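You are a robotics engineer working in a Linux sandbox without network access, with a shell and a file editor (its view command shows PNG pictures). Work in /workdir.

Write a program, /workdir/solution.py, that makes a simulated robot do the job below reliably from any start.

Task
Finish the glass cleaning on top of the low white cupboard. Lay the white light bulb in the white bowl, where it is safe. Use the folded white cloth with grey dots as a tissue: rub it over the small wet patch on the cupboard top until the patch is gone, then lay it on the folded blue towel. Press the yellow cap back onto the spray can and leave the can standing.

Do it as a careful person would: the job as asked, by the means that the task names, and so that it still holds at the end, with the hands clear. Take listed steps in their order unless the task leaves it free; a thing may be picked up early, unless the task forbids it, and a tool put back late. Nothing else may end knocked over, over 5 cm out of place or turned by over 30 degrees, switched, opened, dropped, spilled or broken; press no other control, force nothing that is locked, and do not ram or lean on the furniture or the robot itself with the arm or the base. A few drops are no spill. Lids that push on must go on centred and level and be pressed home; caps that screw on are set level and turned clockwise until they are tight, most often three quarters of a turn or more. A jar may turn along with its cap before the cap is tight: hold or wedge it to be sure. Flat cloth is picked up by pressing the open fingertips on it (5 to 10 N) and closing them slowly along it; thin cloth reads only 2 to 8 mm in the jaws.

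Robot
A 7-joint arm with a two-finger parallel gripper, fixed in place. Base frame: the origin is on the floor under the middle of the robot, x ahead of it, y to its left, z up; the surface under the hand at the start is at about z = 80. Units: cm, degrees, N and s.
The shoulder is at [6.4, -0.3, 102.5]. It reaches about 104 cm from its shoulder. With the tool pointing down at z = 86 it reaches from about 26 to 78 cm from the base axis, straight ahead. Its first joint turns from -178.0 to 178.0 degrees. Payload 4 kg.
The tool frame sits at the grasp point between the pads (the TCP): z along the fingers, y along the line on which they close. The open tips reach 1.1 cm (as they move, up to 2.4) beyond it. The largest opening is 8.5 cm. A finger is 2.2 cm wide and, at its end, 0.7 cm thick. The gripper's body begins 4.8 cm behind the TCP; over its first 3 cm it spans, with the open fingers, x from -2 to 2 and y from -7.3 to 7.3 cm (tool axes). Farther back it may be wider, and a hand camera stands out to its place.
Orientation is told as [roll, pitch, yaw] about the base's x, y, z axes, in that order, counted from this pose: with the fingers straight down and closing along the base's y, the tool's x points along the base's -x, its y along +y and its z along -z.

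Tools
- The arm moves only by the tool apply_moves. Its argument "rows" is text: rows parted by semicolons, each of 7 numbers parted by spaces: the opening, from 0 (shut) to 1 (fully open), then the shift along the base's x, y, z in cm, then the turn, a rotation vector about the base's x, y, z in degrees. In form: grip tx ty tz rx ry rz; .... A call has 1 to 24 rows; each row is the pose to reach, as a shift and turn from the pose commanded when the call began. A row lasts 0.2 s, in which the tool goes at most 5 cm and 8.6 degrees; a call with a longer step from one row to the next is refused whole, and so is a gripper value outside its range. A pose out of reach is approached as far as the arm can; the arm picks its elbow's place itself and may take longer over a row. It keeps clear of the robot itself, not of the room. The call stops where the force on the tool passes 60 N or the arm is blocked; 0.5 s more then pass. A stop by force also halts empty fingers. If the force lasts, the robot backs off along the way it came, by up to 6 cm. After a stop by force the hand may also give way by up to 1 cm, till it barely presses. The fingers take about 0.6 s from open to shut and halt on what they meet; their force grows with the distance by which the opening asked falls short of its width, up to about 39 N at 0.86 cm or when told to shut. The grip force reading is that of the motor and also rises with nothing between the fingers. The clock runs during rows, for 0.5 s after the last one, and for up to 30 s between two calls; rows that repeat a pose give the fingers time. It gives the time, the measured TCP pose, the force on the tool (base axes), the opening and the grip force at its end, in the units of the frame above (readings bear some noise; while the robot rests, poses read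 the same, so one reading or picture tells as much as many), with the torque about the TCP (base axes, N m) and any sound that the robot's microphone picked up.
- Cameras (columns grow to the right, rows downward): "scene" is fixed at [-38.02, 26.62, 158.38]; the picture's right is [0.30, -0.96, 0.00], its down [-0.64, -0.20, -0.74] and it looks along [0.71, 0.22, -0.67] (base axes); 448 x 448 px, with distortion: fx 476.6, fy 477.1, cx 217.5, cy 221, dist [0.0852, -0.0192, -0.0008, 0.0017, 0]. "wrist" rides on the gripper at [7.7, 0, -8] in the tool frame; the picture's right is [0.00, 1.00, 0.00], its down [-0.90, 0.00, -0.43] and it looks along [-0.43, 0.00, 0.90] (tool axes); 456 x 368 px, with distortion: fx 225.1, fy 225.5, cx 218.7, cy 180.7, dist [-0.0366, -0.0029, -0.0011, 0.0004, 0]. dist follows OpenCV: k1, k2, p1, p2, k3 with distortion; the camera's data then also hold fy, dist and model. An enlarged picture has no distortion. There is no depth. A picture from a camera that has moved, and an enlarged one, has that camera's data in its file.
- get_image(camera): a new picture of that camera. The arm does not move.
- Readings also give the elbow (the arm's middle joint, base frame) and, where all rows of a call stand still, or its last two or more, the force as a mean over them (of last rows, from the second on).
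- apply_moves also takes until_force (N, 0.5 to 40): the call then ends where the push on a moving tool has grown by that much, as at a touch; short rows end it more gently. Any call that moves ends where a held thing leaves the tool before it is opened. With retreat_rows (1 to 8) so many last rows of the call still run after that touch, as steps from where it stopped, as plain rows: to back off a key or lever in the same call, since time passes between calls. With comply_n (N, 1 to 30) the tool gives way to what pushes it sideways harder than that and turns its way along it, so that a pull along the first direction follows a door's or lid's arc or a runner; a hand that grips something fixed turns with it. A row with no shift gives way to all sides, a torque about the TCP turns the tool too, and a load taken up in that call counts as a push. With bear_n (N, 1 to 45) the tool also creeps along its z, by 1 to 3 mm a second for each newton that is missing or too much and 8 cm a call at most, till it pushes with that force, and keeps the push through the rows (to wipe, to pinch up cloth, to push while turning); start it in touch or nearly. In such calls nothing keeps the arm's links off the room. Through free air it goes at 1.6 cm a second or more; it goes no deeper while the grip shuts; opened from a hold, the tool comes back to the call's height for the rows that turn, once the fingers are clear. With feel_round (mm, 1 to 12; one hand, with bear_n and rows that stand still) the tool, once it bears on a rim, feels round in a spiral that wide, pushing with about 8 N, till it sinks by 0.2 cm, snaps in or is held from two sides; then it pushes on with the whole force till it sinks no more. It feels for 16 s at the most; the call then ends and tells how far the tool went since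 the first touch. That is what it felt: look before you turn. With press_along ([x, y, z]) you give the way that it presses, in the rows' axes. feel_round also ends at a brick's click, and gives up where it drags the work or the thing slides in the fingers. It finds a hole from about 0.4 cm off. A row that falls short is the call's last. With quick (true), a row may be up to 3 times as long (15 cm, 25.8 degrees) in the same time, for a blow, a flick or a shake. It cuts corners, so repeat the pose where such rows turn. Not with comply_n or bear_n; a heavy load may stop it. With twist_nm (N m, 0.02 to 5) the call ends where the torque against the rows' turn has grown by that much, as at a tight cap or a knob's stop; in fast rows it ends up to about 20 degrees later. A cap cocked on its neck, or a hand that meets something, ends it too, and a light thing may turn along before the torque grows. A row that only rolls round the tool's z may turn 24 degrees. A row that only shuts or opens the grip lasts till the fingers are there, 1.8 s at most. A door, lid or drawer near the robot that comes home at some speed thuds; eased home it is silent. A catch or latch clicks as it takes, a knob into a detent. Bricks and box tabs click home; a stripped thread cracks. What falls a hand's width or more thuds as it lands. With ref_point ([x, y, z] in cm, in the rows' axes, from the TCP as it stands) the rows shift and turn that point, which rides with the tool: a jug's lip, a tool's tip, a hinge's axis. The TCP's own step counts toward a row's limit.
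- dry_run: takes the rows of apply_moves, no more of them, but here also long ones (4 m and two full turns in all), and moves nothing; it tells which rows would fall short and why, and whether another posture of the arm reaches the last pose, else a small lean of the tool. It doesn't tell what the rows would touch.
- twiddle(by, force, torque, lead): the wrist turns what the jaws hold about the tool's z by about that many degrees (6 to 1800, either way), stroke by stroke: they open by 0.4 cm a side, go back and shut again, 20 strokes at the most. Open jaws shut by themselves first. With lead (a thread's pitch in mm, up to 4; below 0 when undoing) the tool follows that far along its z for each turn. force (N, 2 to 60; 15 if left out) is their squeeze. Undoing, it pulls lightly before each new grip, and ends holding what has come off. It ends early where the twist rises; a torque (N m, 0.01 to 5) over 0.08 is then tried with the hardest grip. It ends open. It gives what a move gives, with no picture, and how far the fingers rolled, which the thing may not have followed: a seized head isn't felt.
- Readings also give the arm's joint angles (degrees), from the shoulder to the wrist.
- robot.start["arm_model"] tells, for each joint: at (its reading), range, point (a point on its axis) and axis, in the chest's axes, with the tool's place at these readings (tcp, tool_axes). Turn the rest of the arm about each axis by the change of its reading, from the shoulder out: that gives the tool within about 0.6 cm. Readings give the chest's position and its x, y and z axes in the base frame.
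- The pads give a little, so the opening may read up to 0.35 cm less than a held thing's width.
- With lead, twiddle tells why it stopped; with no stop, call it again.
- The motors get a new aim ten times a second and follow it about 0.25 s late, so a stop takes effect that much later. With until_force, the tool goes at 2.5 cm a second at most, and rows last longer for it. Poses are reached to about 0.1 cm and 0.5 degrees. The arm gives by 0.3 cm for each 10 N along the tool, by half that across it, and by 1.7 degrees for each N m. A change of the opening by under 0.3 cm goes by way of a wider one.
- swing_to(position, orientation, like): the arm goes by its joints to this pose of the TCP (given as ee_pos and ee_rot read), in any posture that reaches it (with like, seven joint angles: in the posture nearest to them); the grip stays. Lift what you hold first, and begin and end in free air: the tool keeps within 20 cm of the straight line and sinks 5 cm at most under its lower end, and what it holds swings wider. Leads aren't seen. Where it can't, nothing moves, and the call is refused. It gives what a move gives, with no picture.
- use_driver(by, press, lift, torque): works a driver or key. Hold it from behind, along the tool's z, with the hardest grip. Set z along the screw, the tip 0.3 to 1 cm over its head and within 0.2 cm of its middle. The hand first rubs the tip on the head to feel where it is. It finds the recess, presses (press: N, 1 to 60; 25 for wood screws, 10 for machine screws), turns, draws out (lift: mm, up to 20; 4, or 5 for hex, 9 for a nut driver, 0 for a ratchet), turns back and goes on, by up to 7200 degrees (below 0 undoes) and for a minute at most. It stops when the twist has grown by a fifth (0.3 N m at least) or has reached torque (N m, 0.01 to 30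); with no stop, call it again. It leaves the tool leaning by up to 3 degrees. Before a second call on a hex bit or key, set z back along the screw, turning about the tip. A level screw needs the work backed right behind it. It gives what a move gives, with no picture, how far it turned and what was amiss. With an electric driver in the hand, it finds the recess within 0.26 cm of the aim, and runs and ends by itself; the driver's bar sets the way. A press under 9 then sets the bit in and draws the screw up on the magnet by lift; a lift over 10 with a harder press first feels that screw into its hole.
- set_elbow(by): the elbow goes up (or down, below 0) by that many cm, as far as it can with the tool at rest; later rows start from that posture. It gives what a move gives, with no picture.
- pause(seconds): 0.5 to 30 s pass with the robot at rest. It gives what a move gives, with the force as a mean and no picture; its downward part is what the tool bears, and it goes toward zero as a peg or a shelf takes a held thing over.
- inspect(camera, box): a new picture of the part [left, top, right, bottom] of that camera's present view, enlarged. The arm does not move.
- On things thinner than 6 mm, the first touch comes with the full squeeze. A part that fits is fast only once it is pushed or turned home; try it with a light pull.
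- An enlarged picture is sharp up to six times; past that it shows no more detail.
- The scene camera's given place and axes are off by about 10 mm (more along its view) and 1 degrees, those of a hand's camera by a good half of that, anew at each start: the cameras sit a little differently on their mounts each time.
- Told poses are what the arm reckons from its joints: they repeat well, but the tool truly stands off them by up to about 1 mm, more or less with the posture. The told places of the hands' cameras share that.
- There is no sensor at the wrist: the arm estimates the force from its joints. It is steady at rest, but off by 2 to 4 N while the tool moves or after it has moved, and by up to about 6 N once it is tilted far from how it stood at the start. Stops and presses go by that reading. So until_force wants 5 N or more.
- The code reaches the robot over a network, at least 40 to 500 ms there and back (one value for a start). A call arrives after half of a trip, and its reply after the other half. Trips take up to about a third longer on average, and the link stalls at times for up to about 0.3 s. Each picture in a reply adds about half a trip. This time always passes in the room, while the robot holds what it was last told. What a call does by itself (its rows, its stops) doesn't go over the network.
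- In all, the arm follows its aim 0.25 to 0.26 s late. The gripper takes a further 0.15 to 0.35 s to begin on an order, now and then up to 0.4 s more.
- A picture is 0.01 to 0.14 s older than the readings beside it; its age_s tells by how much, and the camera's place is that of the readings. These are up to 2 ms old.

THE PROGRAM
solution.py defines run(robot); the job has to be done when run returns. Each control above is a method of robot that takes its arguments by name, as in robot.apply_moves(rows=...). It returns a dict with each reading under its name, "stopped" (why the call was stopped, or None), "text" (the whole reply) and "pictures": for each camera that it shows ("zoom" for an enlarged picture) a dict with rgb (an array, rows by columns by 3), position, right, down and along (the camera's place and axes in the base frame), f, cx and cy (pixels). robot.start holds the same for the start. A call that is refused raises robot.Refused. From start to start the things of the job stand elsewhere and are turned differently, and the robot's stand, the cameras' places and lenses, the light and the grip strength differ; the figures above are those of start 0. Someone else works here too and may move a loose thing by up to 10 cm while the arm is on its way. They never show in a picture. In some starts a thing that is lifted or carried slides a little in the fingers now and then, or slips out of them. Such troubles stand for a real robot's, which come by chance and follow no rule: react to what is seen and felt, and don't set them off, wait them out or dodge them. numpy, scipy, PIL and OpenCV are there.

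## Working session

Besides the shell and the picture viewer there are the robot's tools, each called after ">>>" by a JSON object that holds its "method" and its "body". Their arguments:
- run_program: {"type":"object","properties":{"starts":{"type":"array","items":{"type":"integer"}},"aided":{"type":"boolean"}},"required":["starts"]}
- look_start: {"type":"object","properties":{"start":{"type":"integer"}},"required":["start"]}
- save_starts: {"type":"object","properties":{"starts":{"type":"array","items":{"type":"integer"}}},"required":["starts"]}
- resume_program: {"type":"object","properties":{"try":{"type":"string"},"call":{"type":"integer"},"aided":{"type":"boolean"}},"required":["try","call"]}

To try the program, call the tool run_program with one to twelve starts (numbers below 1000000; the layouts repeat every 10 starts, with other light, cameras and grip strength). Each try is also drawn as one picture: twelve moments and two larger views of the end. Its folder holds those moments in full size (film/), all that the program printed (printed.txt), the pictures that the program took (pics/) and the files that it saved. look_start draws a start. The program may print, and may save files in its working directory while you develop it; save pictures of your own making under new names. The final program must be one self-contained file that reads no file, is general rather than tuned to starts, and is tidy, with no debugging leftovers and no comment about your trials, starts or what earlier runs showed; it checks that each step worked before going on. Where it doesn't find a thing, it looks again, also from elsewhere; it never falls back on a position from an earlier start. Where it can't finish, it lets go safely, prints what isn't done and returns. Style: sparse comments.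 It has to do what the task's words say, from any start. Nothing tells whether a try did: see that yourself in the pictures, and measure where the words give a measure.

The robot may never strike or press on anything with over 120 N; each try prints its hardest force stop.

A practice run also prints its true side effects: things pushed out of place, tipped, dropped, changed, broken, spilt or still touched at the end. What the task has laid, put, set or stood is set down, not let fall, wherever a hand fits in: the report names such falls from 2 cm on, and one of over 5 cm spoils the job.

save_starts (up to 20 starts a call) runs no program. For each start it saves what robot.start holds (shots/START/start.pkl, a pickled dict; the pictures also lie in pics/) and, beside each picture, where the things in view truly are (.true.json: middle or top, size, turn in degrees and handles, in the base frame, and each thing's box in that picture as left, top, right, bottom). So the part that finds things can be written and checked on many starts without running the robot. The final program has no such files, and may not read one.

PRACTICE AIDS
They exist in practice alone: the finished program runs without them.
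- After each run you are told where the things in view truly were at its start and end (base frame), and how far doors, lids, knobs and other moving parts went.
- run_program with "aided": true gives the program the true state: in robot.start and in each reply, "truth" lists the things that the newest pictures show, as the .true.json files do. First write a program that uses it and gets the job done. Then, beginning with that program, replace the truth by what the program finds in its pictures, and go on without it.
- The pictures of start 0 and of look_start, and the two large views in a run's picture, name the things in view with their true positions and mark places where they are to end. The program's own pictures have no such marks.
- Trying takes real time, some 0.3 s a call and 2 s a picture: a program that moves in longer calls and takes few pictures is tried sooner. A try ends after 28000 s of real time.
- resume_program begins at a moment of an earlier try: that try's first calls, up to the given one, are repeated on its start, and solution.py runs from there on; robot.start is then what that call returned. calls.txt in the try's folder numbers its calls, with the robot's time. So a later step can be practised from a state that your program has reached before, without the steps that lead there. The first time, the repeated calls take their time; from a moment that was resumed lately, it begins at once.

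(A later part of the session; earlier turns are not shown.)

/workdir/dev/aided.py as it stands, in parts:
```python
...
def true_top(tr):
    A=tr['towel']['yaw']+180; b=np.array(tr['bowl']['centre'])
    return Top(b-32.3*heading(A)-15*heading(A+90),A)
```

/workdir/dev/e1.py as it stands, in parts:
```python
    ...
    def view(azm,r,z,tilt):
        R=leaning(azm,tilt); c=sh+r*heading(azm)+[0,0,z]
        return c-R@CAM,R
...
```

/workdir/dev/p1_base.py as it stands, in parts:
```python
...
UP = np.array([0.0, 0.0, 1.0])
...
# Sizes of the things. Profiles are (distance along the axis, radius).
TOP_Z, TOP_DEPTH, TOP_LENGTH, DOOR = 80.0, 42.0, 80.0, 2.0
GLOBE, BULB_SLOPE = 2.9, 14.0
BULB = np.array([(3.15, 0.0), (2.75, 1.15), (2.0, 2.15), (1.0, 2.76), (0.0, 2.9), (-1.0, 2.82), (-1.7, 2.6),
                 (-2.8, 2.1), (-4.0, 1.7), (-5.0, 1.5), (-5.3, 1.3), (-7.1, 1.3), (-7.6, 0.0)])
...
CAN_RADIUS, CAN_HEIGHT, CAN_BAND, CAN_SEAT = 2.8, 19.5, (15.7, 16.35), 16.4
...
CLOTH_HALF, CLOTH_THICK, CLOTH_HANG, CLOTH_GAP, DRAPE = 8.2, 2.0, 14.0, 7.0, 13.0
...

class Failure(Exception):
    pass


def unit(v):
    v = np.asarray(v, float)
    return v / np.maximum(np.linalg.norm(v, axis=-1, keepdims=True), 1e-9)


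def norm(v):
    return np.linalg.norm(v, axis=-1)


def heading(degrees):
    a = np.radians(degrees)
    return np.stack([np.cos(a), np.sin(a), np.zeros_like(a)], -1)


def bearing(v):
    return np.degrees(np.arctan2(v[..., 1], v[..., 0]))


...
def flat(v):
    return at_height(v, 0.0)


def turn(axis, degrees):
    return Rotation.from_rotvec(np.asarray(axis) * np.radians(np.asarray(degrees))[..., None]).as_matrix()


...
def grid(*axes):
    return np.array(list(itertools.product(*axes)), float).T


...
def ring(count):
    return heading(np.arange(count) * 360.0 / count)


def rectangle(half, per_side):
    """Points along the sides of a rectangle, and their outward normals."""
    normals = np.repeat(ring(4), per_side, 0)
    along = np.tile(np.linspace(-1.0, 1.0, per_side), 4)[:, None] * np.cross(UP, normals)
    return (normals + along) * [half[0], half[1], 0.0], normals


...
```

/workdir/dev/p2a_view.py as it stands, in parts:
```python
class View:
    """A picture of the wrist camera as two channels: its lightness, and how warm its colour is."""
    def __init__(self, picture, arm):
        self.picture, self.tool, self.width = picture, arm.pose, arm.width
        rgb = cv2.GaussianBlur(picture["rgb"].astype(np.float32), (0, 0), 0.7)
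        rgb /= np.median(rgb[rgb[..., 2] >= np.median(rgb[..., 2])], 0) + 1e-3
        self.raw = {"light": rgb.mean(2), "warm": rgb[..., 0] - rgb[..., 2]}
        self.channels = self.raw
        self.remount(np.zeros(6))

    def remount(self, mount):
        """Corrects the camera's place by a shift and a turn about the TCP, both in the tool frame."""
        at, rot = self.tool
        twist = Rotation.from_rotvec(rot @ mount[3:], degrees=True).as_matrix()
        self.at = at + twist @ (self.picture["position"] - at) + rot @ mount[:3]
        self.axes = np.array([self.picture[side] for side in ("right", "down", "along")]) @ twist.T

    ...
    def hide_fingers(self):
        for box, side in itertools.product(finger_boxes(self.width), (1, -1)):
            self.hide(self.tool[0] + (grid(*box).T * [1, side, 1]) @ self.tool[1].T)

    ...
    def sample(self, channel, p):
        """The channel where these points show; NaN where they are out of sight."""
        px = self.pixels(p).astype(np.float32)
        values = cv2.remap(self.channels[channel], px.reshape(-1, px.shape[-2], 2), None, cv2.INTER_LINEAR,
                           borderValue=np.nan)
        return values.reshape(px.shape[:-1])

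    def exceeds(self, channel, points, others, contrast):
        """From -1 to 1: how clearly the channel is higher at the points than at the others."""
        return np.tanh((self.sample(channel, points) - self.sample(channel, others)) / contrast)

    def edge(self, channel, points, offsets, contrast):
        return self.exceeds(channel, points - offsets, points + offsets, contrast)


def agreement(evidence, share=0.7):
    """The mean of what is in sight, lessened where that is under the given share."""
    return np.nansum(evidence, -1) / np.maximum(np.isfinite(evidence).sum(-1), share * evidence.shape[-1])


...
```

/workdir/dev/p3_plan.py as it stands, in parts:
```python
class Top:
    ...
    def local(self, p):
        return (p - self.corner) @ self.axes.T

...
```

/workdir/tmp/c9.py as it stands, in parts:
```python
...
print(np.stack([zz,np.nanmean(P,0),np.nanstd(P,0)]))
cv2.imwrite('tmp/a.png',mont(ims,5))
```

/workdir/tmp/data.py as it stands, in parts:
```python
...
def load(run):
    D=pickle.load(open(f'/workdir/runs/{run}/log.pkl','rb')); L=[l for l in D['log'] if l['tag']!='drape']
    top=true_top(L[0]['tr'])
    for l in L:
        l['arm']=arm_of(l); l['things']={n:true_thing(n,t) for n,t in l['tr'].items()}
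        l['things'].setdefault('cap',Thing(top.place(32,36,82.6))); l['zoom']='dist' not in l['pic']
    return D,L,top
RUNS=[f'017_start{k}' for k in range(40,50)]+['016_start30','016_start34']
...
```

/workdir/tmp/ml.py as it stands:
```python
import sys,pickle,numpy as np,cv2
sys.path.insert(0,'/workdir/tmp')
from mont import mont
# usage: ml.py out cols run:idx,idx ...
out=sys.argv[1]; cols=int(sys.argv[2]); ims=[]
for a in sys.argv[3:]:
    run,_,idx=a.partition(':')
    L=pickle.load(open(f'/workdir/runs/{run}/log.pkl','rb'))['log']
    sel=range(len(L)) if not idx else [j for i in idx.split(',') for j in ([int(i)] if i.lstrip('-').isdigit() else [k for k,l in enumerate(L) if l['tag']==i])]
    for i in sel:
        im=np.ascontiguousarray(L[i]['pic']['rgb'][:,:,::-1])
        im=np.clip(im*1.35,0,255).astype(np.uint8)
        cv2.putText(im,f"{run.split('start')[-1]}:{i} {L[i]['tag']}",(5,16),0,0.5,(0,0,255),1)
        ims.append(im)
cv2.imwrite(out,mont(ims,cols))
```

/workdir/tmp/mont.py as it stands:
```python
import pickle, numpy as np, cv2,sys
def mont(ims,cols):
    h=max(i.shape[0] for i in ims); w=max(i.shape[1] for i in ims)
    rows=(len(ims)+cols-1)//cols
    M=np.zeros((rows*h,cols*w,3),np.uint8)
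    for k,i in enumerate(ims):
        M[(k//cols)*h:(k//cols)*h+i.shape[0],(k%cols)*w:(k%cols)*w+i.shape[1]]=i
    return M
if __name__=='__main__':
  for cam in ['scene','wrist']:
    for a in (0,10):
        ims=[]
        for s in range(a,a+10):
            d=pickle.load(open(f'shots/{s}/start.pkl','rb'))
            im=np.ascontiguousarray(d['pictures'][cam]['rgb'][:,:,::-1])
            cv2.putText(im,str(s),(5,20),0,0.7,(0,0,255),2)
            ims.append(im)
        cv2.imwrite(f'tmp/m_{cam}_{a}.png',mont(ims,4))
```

```bash
cd /workdir && sed -i 's/b-32.3\*heading(A)/b-33.2*heading(A)/; s/top.place(32,36,82.6)/top.place(32.9,36,82.6)/' dev/aided.py tmp/data.py && sed -i 's/TOP_Z, TOP_DEPTH, TOP_LENGTH, DOOR = 80.0, 42.0, 80.0, 2.0/TOP_Z, TOP_DEPTH, TOP_LENGTH = 80.0, 42.0, 80.0/' dev/p1_base.py
python3 - <<'E'
s=open('/workdir/dev/p1_base.py').read()
s=s.replace('''class Failure(Exception):
    pass
''','''class Failure(Exception):
    pass


class Thing:
    """The bulb is at its globe's centre, the cap at its own; the others are at the middle of their foot."""

    def __init__(self, at, axis=UP):
        self.at, self.axis = np.array(at, float), np.array(axis, float)
''')
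open('/workdir/dev/p1_base.py','w').write(s)
E
cat > dev/p2c_find.py <<'E'


# Each function below gives the evidence that a thing is at each of several places, turned along each axis.

def prism_edge(view, channel, at, outline, normals, height, reach, contrast):
    """An upright body shows its far edges at its top and its near edges at its foot."""
    far = ((at + outline - view.at) * normals).sum(-1, keepdims=True) > 0
    return view.edge(channel, at + outline + far * height * UP, reach * normals, contrast)


def turned_along(points, axis):
    return points[:, :1] * axis + points[:, 1:2] * np.cross(UP, axis)


def towel_signs(view, at, axis, reach):
    outline, normals = (turned_along(part, axis) for part in rectangle([11.0, 8.15], 9))
    return -view.edge("warm", at + outline + 4.0 * UP, (0.5 + reach) * normals, 0.25)


def cap_signs(view, at, axis, reach):
    return prism_edge(view, "warm", at - 2.55 * UP, 2.72 * ring(24), ring(24), 5.1, reach, 0.25)


def can_signs(view, at, axis, reach):
    """The yellow bands at the can's foot and shoulder, on the side toward the camera."""
    near = heading(bearing(view.at - at) + np.linspace(-80.0, 80.0, 11))
    wall = at + CAN_RADIUS * near
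    foot = view.exceeds("warm", wall + 1.2 * UP - 0.3 * reach * near, wall + reach * near, 0.15)
    band = [view.exceeds("warm", wall + 16.1 * UP, wall + 16.1 * UP + side * (0.4 + reach) * (near - UP), 0.15)
            for side in (1, -1)]
    return np.concatenate([foot, np.minimum(*band)], -1)


def bowl_signs(view, at, axis, reach):
    rim = at + 9.25 * ring(40) + 7.9 * UP
    return np.mean([view.exceeds("light", rim, rim + side * (0.2 + reach) * ring(40), 0.06) for side in (1, -1)], 0)


def dot_signs(view, at, axis, reach):
    dots = at + CLOTH_THICK * UP + turned_along(CLOTH_DOTS, axis)
    between_dots = [dots + turned_along(1.38 * corner[None], axis) for corner in grid([-1, 1], [-1, 1], [0]).T]
    return np.min([view.exceeds("light", spot, dots, 0.08) for spot in between_dots], 0)


def globe_signs(view, at, axis, reach):
    sight = unit(at - view.at)
    side = unit(np.cross(axis, sight))
    normals = ring(20)[:, :1] * np.cross(sight, side) + ring(20)[:, 1:2] * side
    return view.edge("light", at + GLOBE * normals, reach * normals, 0.06)


def bulb_signs(view, at, axis, reach):
    sight = unit(at - view.at)
    side = unit(np.cross(axis, sight))
    arc = heading(np.linspace(-90.0, 90.0, 15))
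    dome = arc[:, :1] * np.cross(sight, side) + arc[:, 1:2] * side
    along = np.tile(np.linspace(-0.8, -4.9, 7), 2)[:, None]
    flank = np.repeat([1.0, -1.0], 7)[:, None] * side
    neck = at + along * axis + np.interp(along, *BULB[::-1].T) * flank
    thread = at + np.linspace(-5.7, -7.0, 5)[:, None] * axis
    return np.concatenate([view.edge("light", at + GLOBE * dome + 0.2 * arc[:, :1] ** 4 * axis, reach * dome, 0.06),
                           view.edge("light", neck, reach * flank, 0.06),
                           view.exceeds("busy", thread, thread + 4.5 * axis, 0.04)], -1)
E
python3 - <<'E'
s=open('/workdir/dev/p2a_view.py').read()
s=s.replace('''        self.raw = {"light": rgb.mean(2), "warm": rgb[..., 0] - rgb[..., 2]}
''','''        light = rgb.mean(2)
        busy = cv2.GaussianBlur(np.abs(light - cv2.GaussianBlur(light, (0, 0), 2.0)), (0, 0), 2.0)
        self.raw = {"light": light, "warm": rgb[..., 0] - rgb[..., 2], "busy": busy}
''')
open('/workdir/dev/p2a_view.py','w').write(s)
s=open('/workdir/dev/p1_base.py').read()
open('/workdir/dev/p1_base.py','w').write(s)
E
cat > tmp/d3.py <<'E'
PARTS=['p1_base','p2a_view','p2b_mount','p3_plan','p2c_find']; exec(open('tmp/data.py').read())
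mounts=pickle.load(open('tmp/mounts3.pkl','rb'))
CLOTH_DOTS=(grid(np.arange(-2,3)*2.77,np.arange(-2,3)*2.77,[0]).T)@turn(UP,3.0).T+[-0.22+1.385,1.1,0]
name=sys.argv[1]; f=globals()[sys.argv[2]]
acc={}
for run in RUNS:
    D,L,top=load(run)
    for i,l in enumerate(L):
        if l['zoom'] or name not in l['tr']: continue
        v=View(l['pic'],l['arm']); v.remount(mounts[run]); v.hide_fingers(); t=l['things'][name]
        if norm(t.at-l['pos'])<5: continue
        ax=t.axis if name in('bulb','towel','cloth') else heading(0.0)
        e=[f(v,t.at[None,None],ax[None,None],r)[0] for r in (0.8,0.5,0.3,0.2,0.12)]
        if np.isfinite(e[0]).mean()>0.7: acc.setdefault(l['tag'],[]).append([agreement(x) for x in e])
for k,a in acc.items(): a=np.array(a); print('%-7s n=%3d'%(k,len(a)),'min',a.min(0),'med',np.median(a,0))
E
for a in "towel towel_signs" "cap cap_signs" "can can_signs" "bowl bowl_signs" "cloth dot_signs" "bulb bulb_signs" "bulb globe_signs"; do echo "== $a"; python3 tmp/d3.py $a; done
```

```text
== towel towel_signs
survey  n= 12 min [0.74 0.72 0.65 0.6  0.55] med [0.76 0.73 0.7  0.68 0.66]
towel   n= 12 min [0.71 0.7  0.67 0.65 0.62] med [0.74 0.72 0.71 0.69 0.68]
cloth   n= 12 min [0.33 0.34 0.35 0.34 0.34] med [0.38 0.39 0.38 0.37 0.37]
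first   n=  2 min [0.75 0.72 0.69 0.67 0.64] med [0.77 0.74 0.7  0.68 0.66]
== cap cap_signs
first   n= 11 min [0.9  0.85 0.74 0.6  0.42] med [0.95 0.91 0.81 0.68 0.48]
survey  n= 24 min [0.54 0.51 0.48 0.37 0.26] med [0.94 0.87 0.77 0.68 0.52]
bulb    n=  5 min [0.93 0.87 0.75 0.6  0.41] med [0.95 0.91 0.84 0.76 0.63]
towel   n= 12 min [-0.02 -0.01 -0.   -0.   -0.  ] med [0.61 0.52 0.42 0.32 0.21]
cap     n= 36 min [0.98 0.98 0.95 0.89 0.71] med [0.99 0.99 0.98 0.97 0.89]
bowl    n=  3 min [0.92 0.88 0.8  0.7  0.54] med [0.93 0.9  0.85 0.78 0.65]
== can can_signs
first   n= 12 min [0.68 0.65 0.6  0.52 0.38] med [0.83 0.82 0.78 0.75 0.7 ]
survey  n= 15 min [0.65 0.66 0.62 0.56 0.5 ] med [0.75 0.79 0.77 0.74 0.7 ]
towel   n= 12 min [ 0.4   0.28  0.05 -0.01 -0.05] med [0.86 0.84 0.75 0.62 0.49]
can     n= 12 min [-0.06 -0.03  0.08  0.14  0.12] med [0.17 0.24 0.23 0.2  0.19]
cap     n= 15 min [-0.09 -0.08 -0.07 -0.07 -0.09] med [-0.03 -0.03 -0.03 -0.03 -0.03]
bulb    n=  1 min [0.54 0.49 0.45 0.43 0.39] med [0.54 0.49 0.45 0.43 0.39]
== bowl bowl_signs
survey  n= 12 min [ 0.16  0.09 -0.04 -0.06 -0.06] med [0.59 0.59 0.57 0.51 0.47]
bowl    n=  3 min [-0.1  -0.02 -0.11 -0.18 -0.2 ] med [ 0.02  0.03 -0.06 -0.1  -0.14]
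bulb    n= 11 min [ 0.25  0.14 -0.05 -0.2  -0.26] med [ 0.3   0.28  0.22  0.03 -0.05]
first   n=  4 min [ 0.15  0.08 -0.   -0.03 -0.02] med [0.44 0.43 0.31 0.23 0.18]
== cloth dot_signs
first   n= 12 min [0.21 0.21 0.21 0.21 0.21] med [0.52 0.52 0.52 0.52 0.52]
survey  n= 24 min [0.11 0.11 0.11 0.11 0.11] med [0.48 0.48 0.48 0.48 0.48]
cloth   n=118 min [0.2 0.2 0.2 0.2 0.2] med [0.5 0.5 0.5 0.5 0.5]
patch   n=  4 min [0.07 0.07 0.07 0.07 0.07] med [0.26 0.26 0.26 0.26 0.26]
== bulb bulb_signs
first   n= 11 min [ 0.05 -0.02  0.02 -0.02 -0.04] med [0.96 0.95 0.91 0.87 0.79]
survey  n= 11 min [-0.2  -0.08 -0.05 -0.01  0.09] med [0.95 0.93 0.9  0.85 0.76]
bulb    n= 35 min [-0.02  0.24  0.27 -0.04 -0.28] med [0.87 0.9  0.85 0.67 0.46]
cap     n= 10 min [ 0.01  0.21  0.15  0.01 -0.09] med [0.27 0.42 0.47 0.38 0.33]
can     n=  4 min [ 0.2   0.29  0.02 -0.07 -0.08] med [0.58 0.72 0.48 0.46 0.39]
patch   n=  2 min [0.79 0.74 0.72 0.65 0.46] med [0.81 0.76 0.74 0.67 0.51]
cloth   n=  1 min [0.78 0.74 0.62 0.52 0.4 ] med [0.78 0.74 0.62 0.52 0.4 ]
towel   n=  1 min [0.19 0.18 0.18 0.18 0.17] med [0.19 0.18 0.18 0.18 0.17]
== bulb globe_signs
first   n= 11 min [ 0.41  0.33  0.15  0.03 -0.03] med [0.94 0.9  0.86 0.8  0.7 ]
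survey  n= 10 min [0.9  0.84 0.79 0.7  0.5 ] med [0.99 0.97 0.9  0.82 0.67]
bulb    n= 35 min [ 0.1   0.06 -0.24 -0.37 -0.44] med [0.8  0.75 0.59 0.39 0.24]
cap     n=  9 min [-0.    0.29  0.13 -0.05 -0.07] med [0.35 0.63 0.49 0.31 0.19]
can     n=  4 min [0.17 0.27 0.24 0.12 0.07] med [0.61 0.69 0.46 0.38 0.29]
patch   n=  2 min [0.96 0.93 0.79 0.67 0.55] med [0.96 0.93 0.81 0.69 0.59]
cloth   n=  1 min [0.97 0.92 0.77 0.67 0.56] med [0.97 0.92 0.77 0.67 0.56]
towel   n=  1 min [0.07 0.13 0.1  0.09 0.11] med [0.07 0.13 0.1  0.09 0.11]
```

```bash
cd /workdir && cat > tmp/d4.py <<'E'
PARTS=['p1_base','p2a_view','p2b_mount','p3_plan','p2c_find']; exec(open('tmp/data.py').read())
mounts=pickle.load(open('tmp/mounts3.pkl','rb'))
def rect(v,c,ax,half,ch='light',S=10):
    g=np.arange(-half,half,1/S)+.5/S; X,Y=np.meshgrid(g,-g); return v.sample(ch,c+X[...,None]*ax+Y[...,None]*np.cross(UP,ax))
def show(a,lo,hi,t=''):
    im=np.dstack([np.clip((np.nan_to_num(a)-lo)/(hi-lo)*255,0,255).astype(np.uint8)]*3); h=len(im)//2; cv2.drawMarker(im,(h,h),(0,0,255),0,12); cv2.putText(im,t,(3,14),0,.5,(0,0,255)); return im
ims=[]; acc=[]
for run in RUNS:
    D,L,top=load(run)
    for i,l in enumerate(L):
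        if l['zoom']: continue
        v=View(l['pic'],l['arm']); v.remount(mounts[run]); v.hide_fingers()
        if l['tag']=='cloth' and l['things']['cloth'].at[2]<80.15:
            c=l['things']['cloth']; acc.append(rect(v,c.at+2*UP,c.axis,12,S=15))
        if run in RUNS[:6] and l['tag'] in('survey','bowl','bulb'):
            a=rect(v,l['things']['bowl'].at+7.9*UP,top.axes[0],12,S=15)
            if np.isfinite(a).mean()>0.5:
                im=show(a,0.4,1.3,run[-2:]+l['tag'])
                for k in range(0,360,15): cv2.circle(im,(int(180+9.25*15*np.cos(np.radians(k))),int(180+9.25*15*np.sin(np.radians(k)))),1,(0,0,255),-1)
                ims.append(im)
im=show(np.nanmean(acc,0),0.6,1.15,'n=%d'%len(acc))
for x,y,_ in (grid((np.arange(6)-2.5)*2.77,np.arange(-2,3)*2.77,[0]).T)@turn(UP,3.0).T+[-0.22,1.1,0]: cv2.circle(im,(int(180+15*x),int(180-15*y)),1,(0,0,255),-1)
cv2.imwrite('tmp/a.png',mont([im]+ims[:19],5))
E
python3 tmp/d4.py
```

```text
(no output)
```

View /workdir/tmp/a.png

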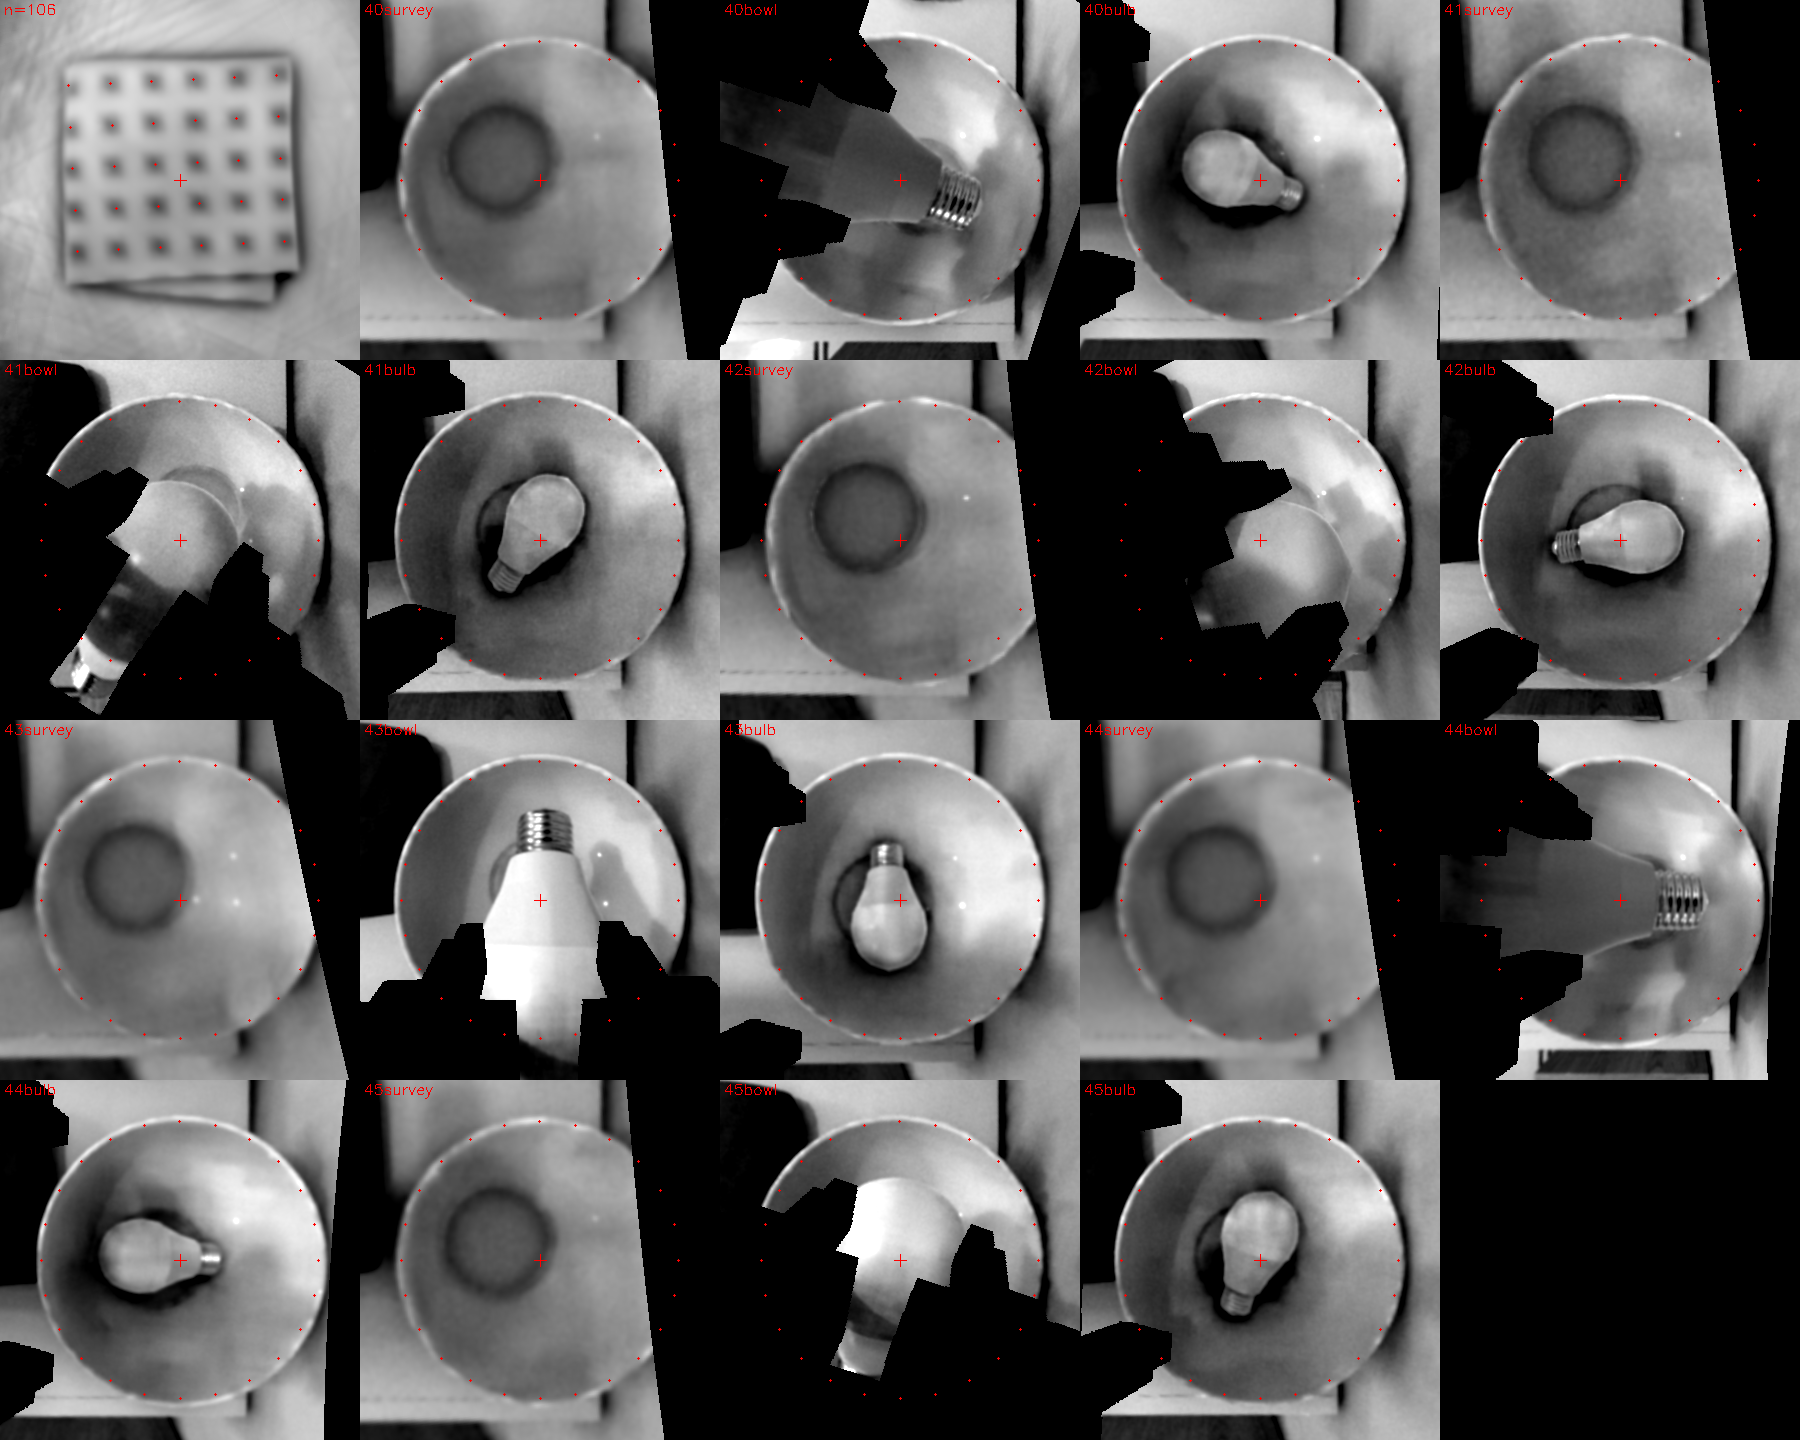

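```bash
cd /workdir && cat > tmp/cache.py <<'E'
# cached calibrated views for finder work
def all_views(zoom=False):
    mounts=pickle.load(open('/workdir/tmp/mounts3.pkl','rb'))
    for run in RUNS:
        D,L,top=load(run)
        for i,l in enumerate(L):
            if l['zoom']!=zoom: continue
            v=View(l['pic'],l['arm']); v.remount(mounts[run]); v.hide_fingers(); l['run']=run; l['i']=i; l['top']=top; l['start']=D['start']
            yield v,l
E
cat > tmp/d5.py <<'E'
PARTS=['p1_base','p2a_view','p2b_mount','p3_plan','p2c_find']; exec(open('tmp/data.py').read()); exec(open('tmp/cache.py').read())
VL=list(all_views())
B=[(v,l) for v,l in VL if np.isfinite(v.sample('light',l['things']['bowl'].at+9.3*ring(40)+8*UP)).mean()>0.55]
print(len(B))
for z in (7.8,8.0,8.2,8.4):
    print(z,[('%.2f'%np.mean([agreement(np.mean([v.exceeds('light',l['things']['bowl'].at+r*ring(40)+z*UP,l['things']['bowl'].at+(r+s*.35)*ring(40)+z*UP,.06) for s in(1,-1)],0),.5) for v,l in B])) for r in (9.1,9.2,9.3,9.4,9.5)])
for z in (0.8,1.1,1.4):
    print(z,[('%.2f'%np.mean([agreement(-np.mean([v.exceeds('light',l['things']['bowl'].at+r*ring(40)+z*UP,l['things']['bowl'].at+(r+s*.7)*ring(40)+z*UP,.06) for s in(1,-1)],0),.5) for v,l in B if l['tag']=='survey'])) for r in (3.5,3.7,3.9,4.1,4.3)])
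for v,l in VL:
    if l['tag']=='cloth' and l['things']['cloth'].at[2]>81: print(l['run'],l['top'].local(np.array(l['tr']['cloth']['centre'])),l['tr']['cloth']['size'],l['tr']['cloth']['tilt'],l['tr']['cloth']['foot_top_z'])
    if l['tag']=='bulb' and norm(flat(l['things']['bulb'].at-l['things']['bowl'].at))<6: print('   bulb',l['tr']['bulb']['centre'][2],l['tr']['bulb']['tilt'],l['tr']['bulb']['foot_top_z'],norm(flat(l['things']['bulb'].at-l['things']['bowl'].at)))
E
python3 tmp/d5.py; ls runs/017_start41; grep -ih "patch\|wet" runs/017_start41/*.txt | head
```

```text
39
7.8 ['0.00', '0.07', '0.15', '0.24', '0.28']
8.0 ['0.03', '0.15', '0.29', '0.37', '0.32']
8.2 ['0.10', '0.28', '0.41', '0.42', '0.30']
8.4 ['0.19', '0.36', '0.44', '0.38', '0.15']
0.8 ['0.39', '0.61', '0.67', '0.52', '0.26']
1.1 ['0.43', '0.65', '0.70', '0.53', '0.24']
1.4 ['0.44', '0.65', '0.67', '0.52', '0.25']
   bulb 83.7 0 [80.8, 86.6] 2.2423909309004406
017_start40 [11.49 22.14 86.5 ] [16.1, 16.8, 2.0] 0 [85.4, 87.6]
   bulb 83.8 4 [80.5, 87.1] 1.9343968145955237
017_start41 [11.35 20.59 86.5 ] [16.1, 16.8, 2.0] 0 [85.4, 87.6]
   bulb 83.8 6 [80.4, 87.2] 1.9877224786157581
017_start42 [11.14 20.66 86.5 ] [16.1, 16.8, 2.0] 0 [85.4, 87.6]
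   bulb 83.7 1 [80.7, 86.7] 2.291239497671422
017_start43 [10.93 21.01 86.5 ] [16.1, 16.8, 2.0] 0 [85.4, 87.6]
   bulb 83.7 0 [80.8, 86.6] 2.2718809627776815
017_start44 [11.5 20.3 86.5] [16.1, 16.8, 2.0] 0 [85.4, 87.6]
   bulb 83.7 1 [80.8, 86.7] 2.2387870521622473
017_start45 [12.06 19.88 86.5 ] [16.1, 16.8, 2.0] 0 [85.4, 87.6]
   bulb 83.7 2 [80.7, 86.8] 2.1096857935369155
017_start46 [11.77 20.87 86.5 ] [16.1, 16.8, 2.0] 0 [85.4, 87.6]
   bulb 83.7 35 [79.6, 87.7] 2.0588223159031998
017_start47 [10.93 22.42 86.5 ] [16.1, 16.8, 2.0] 0 [85.4, 87.6]
   bulb 83.8 18 [79.8, 87.7] 2.0605869455306585
017_start48 [11.49 18.75 86.5 ] [16.1, 16.8, 2.0] 0 [85.4, 87.6]
   bulb 83.7 17 [80.1, 87.3] 2.218158281262708
017_start49 [11.4 20.8 86.5] [16.1, 16.8, 2.0] 0 [85.4, 87.6]
016_start30 [11.56 22.07 86.5 ] [16.1, 16.8, 2.0] 0 [85.4, 87.6]
   bulb 83.8 4 [80.5, 87.1] 1.9607626578672168
016_start34 [11.6 20.4 86.5] [16.1, 16.8, 2.0] 0 [85.4, 87.6]
calls.txt
film
film.png
log.pkl
pics
printed.txt
solution.py
```

```bash
cd /workdir && python3 tmp/ml.py tmp/a.png 4 017_start40:24,27,29,31,32,33,21,18 017_start43:-10,-6,-4,-3,-2 017_start47:-6,-4,-3
```

```text
(no output)
```

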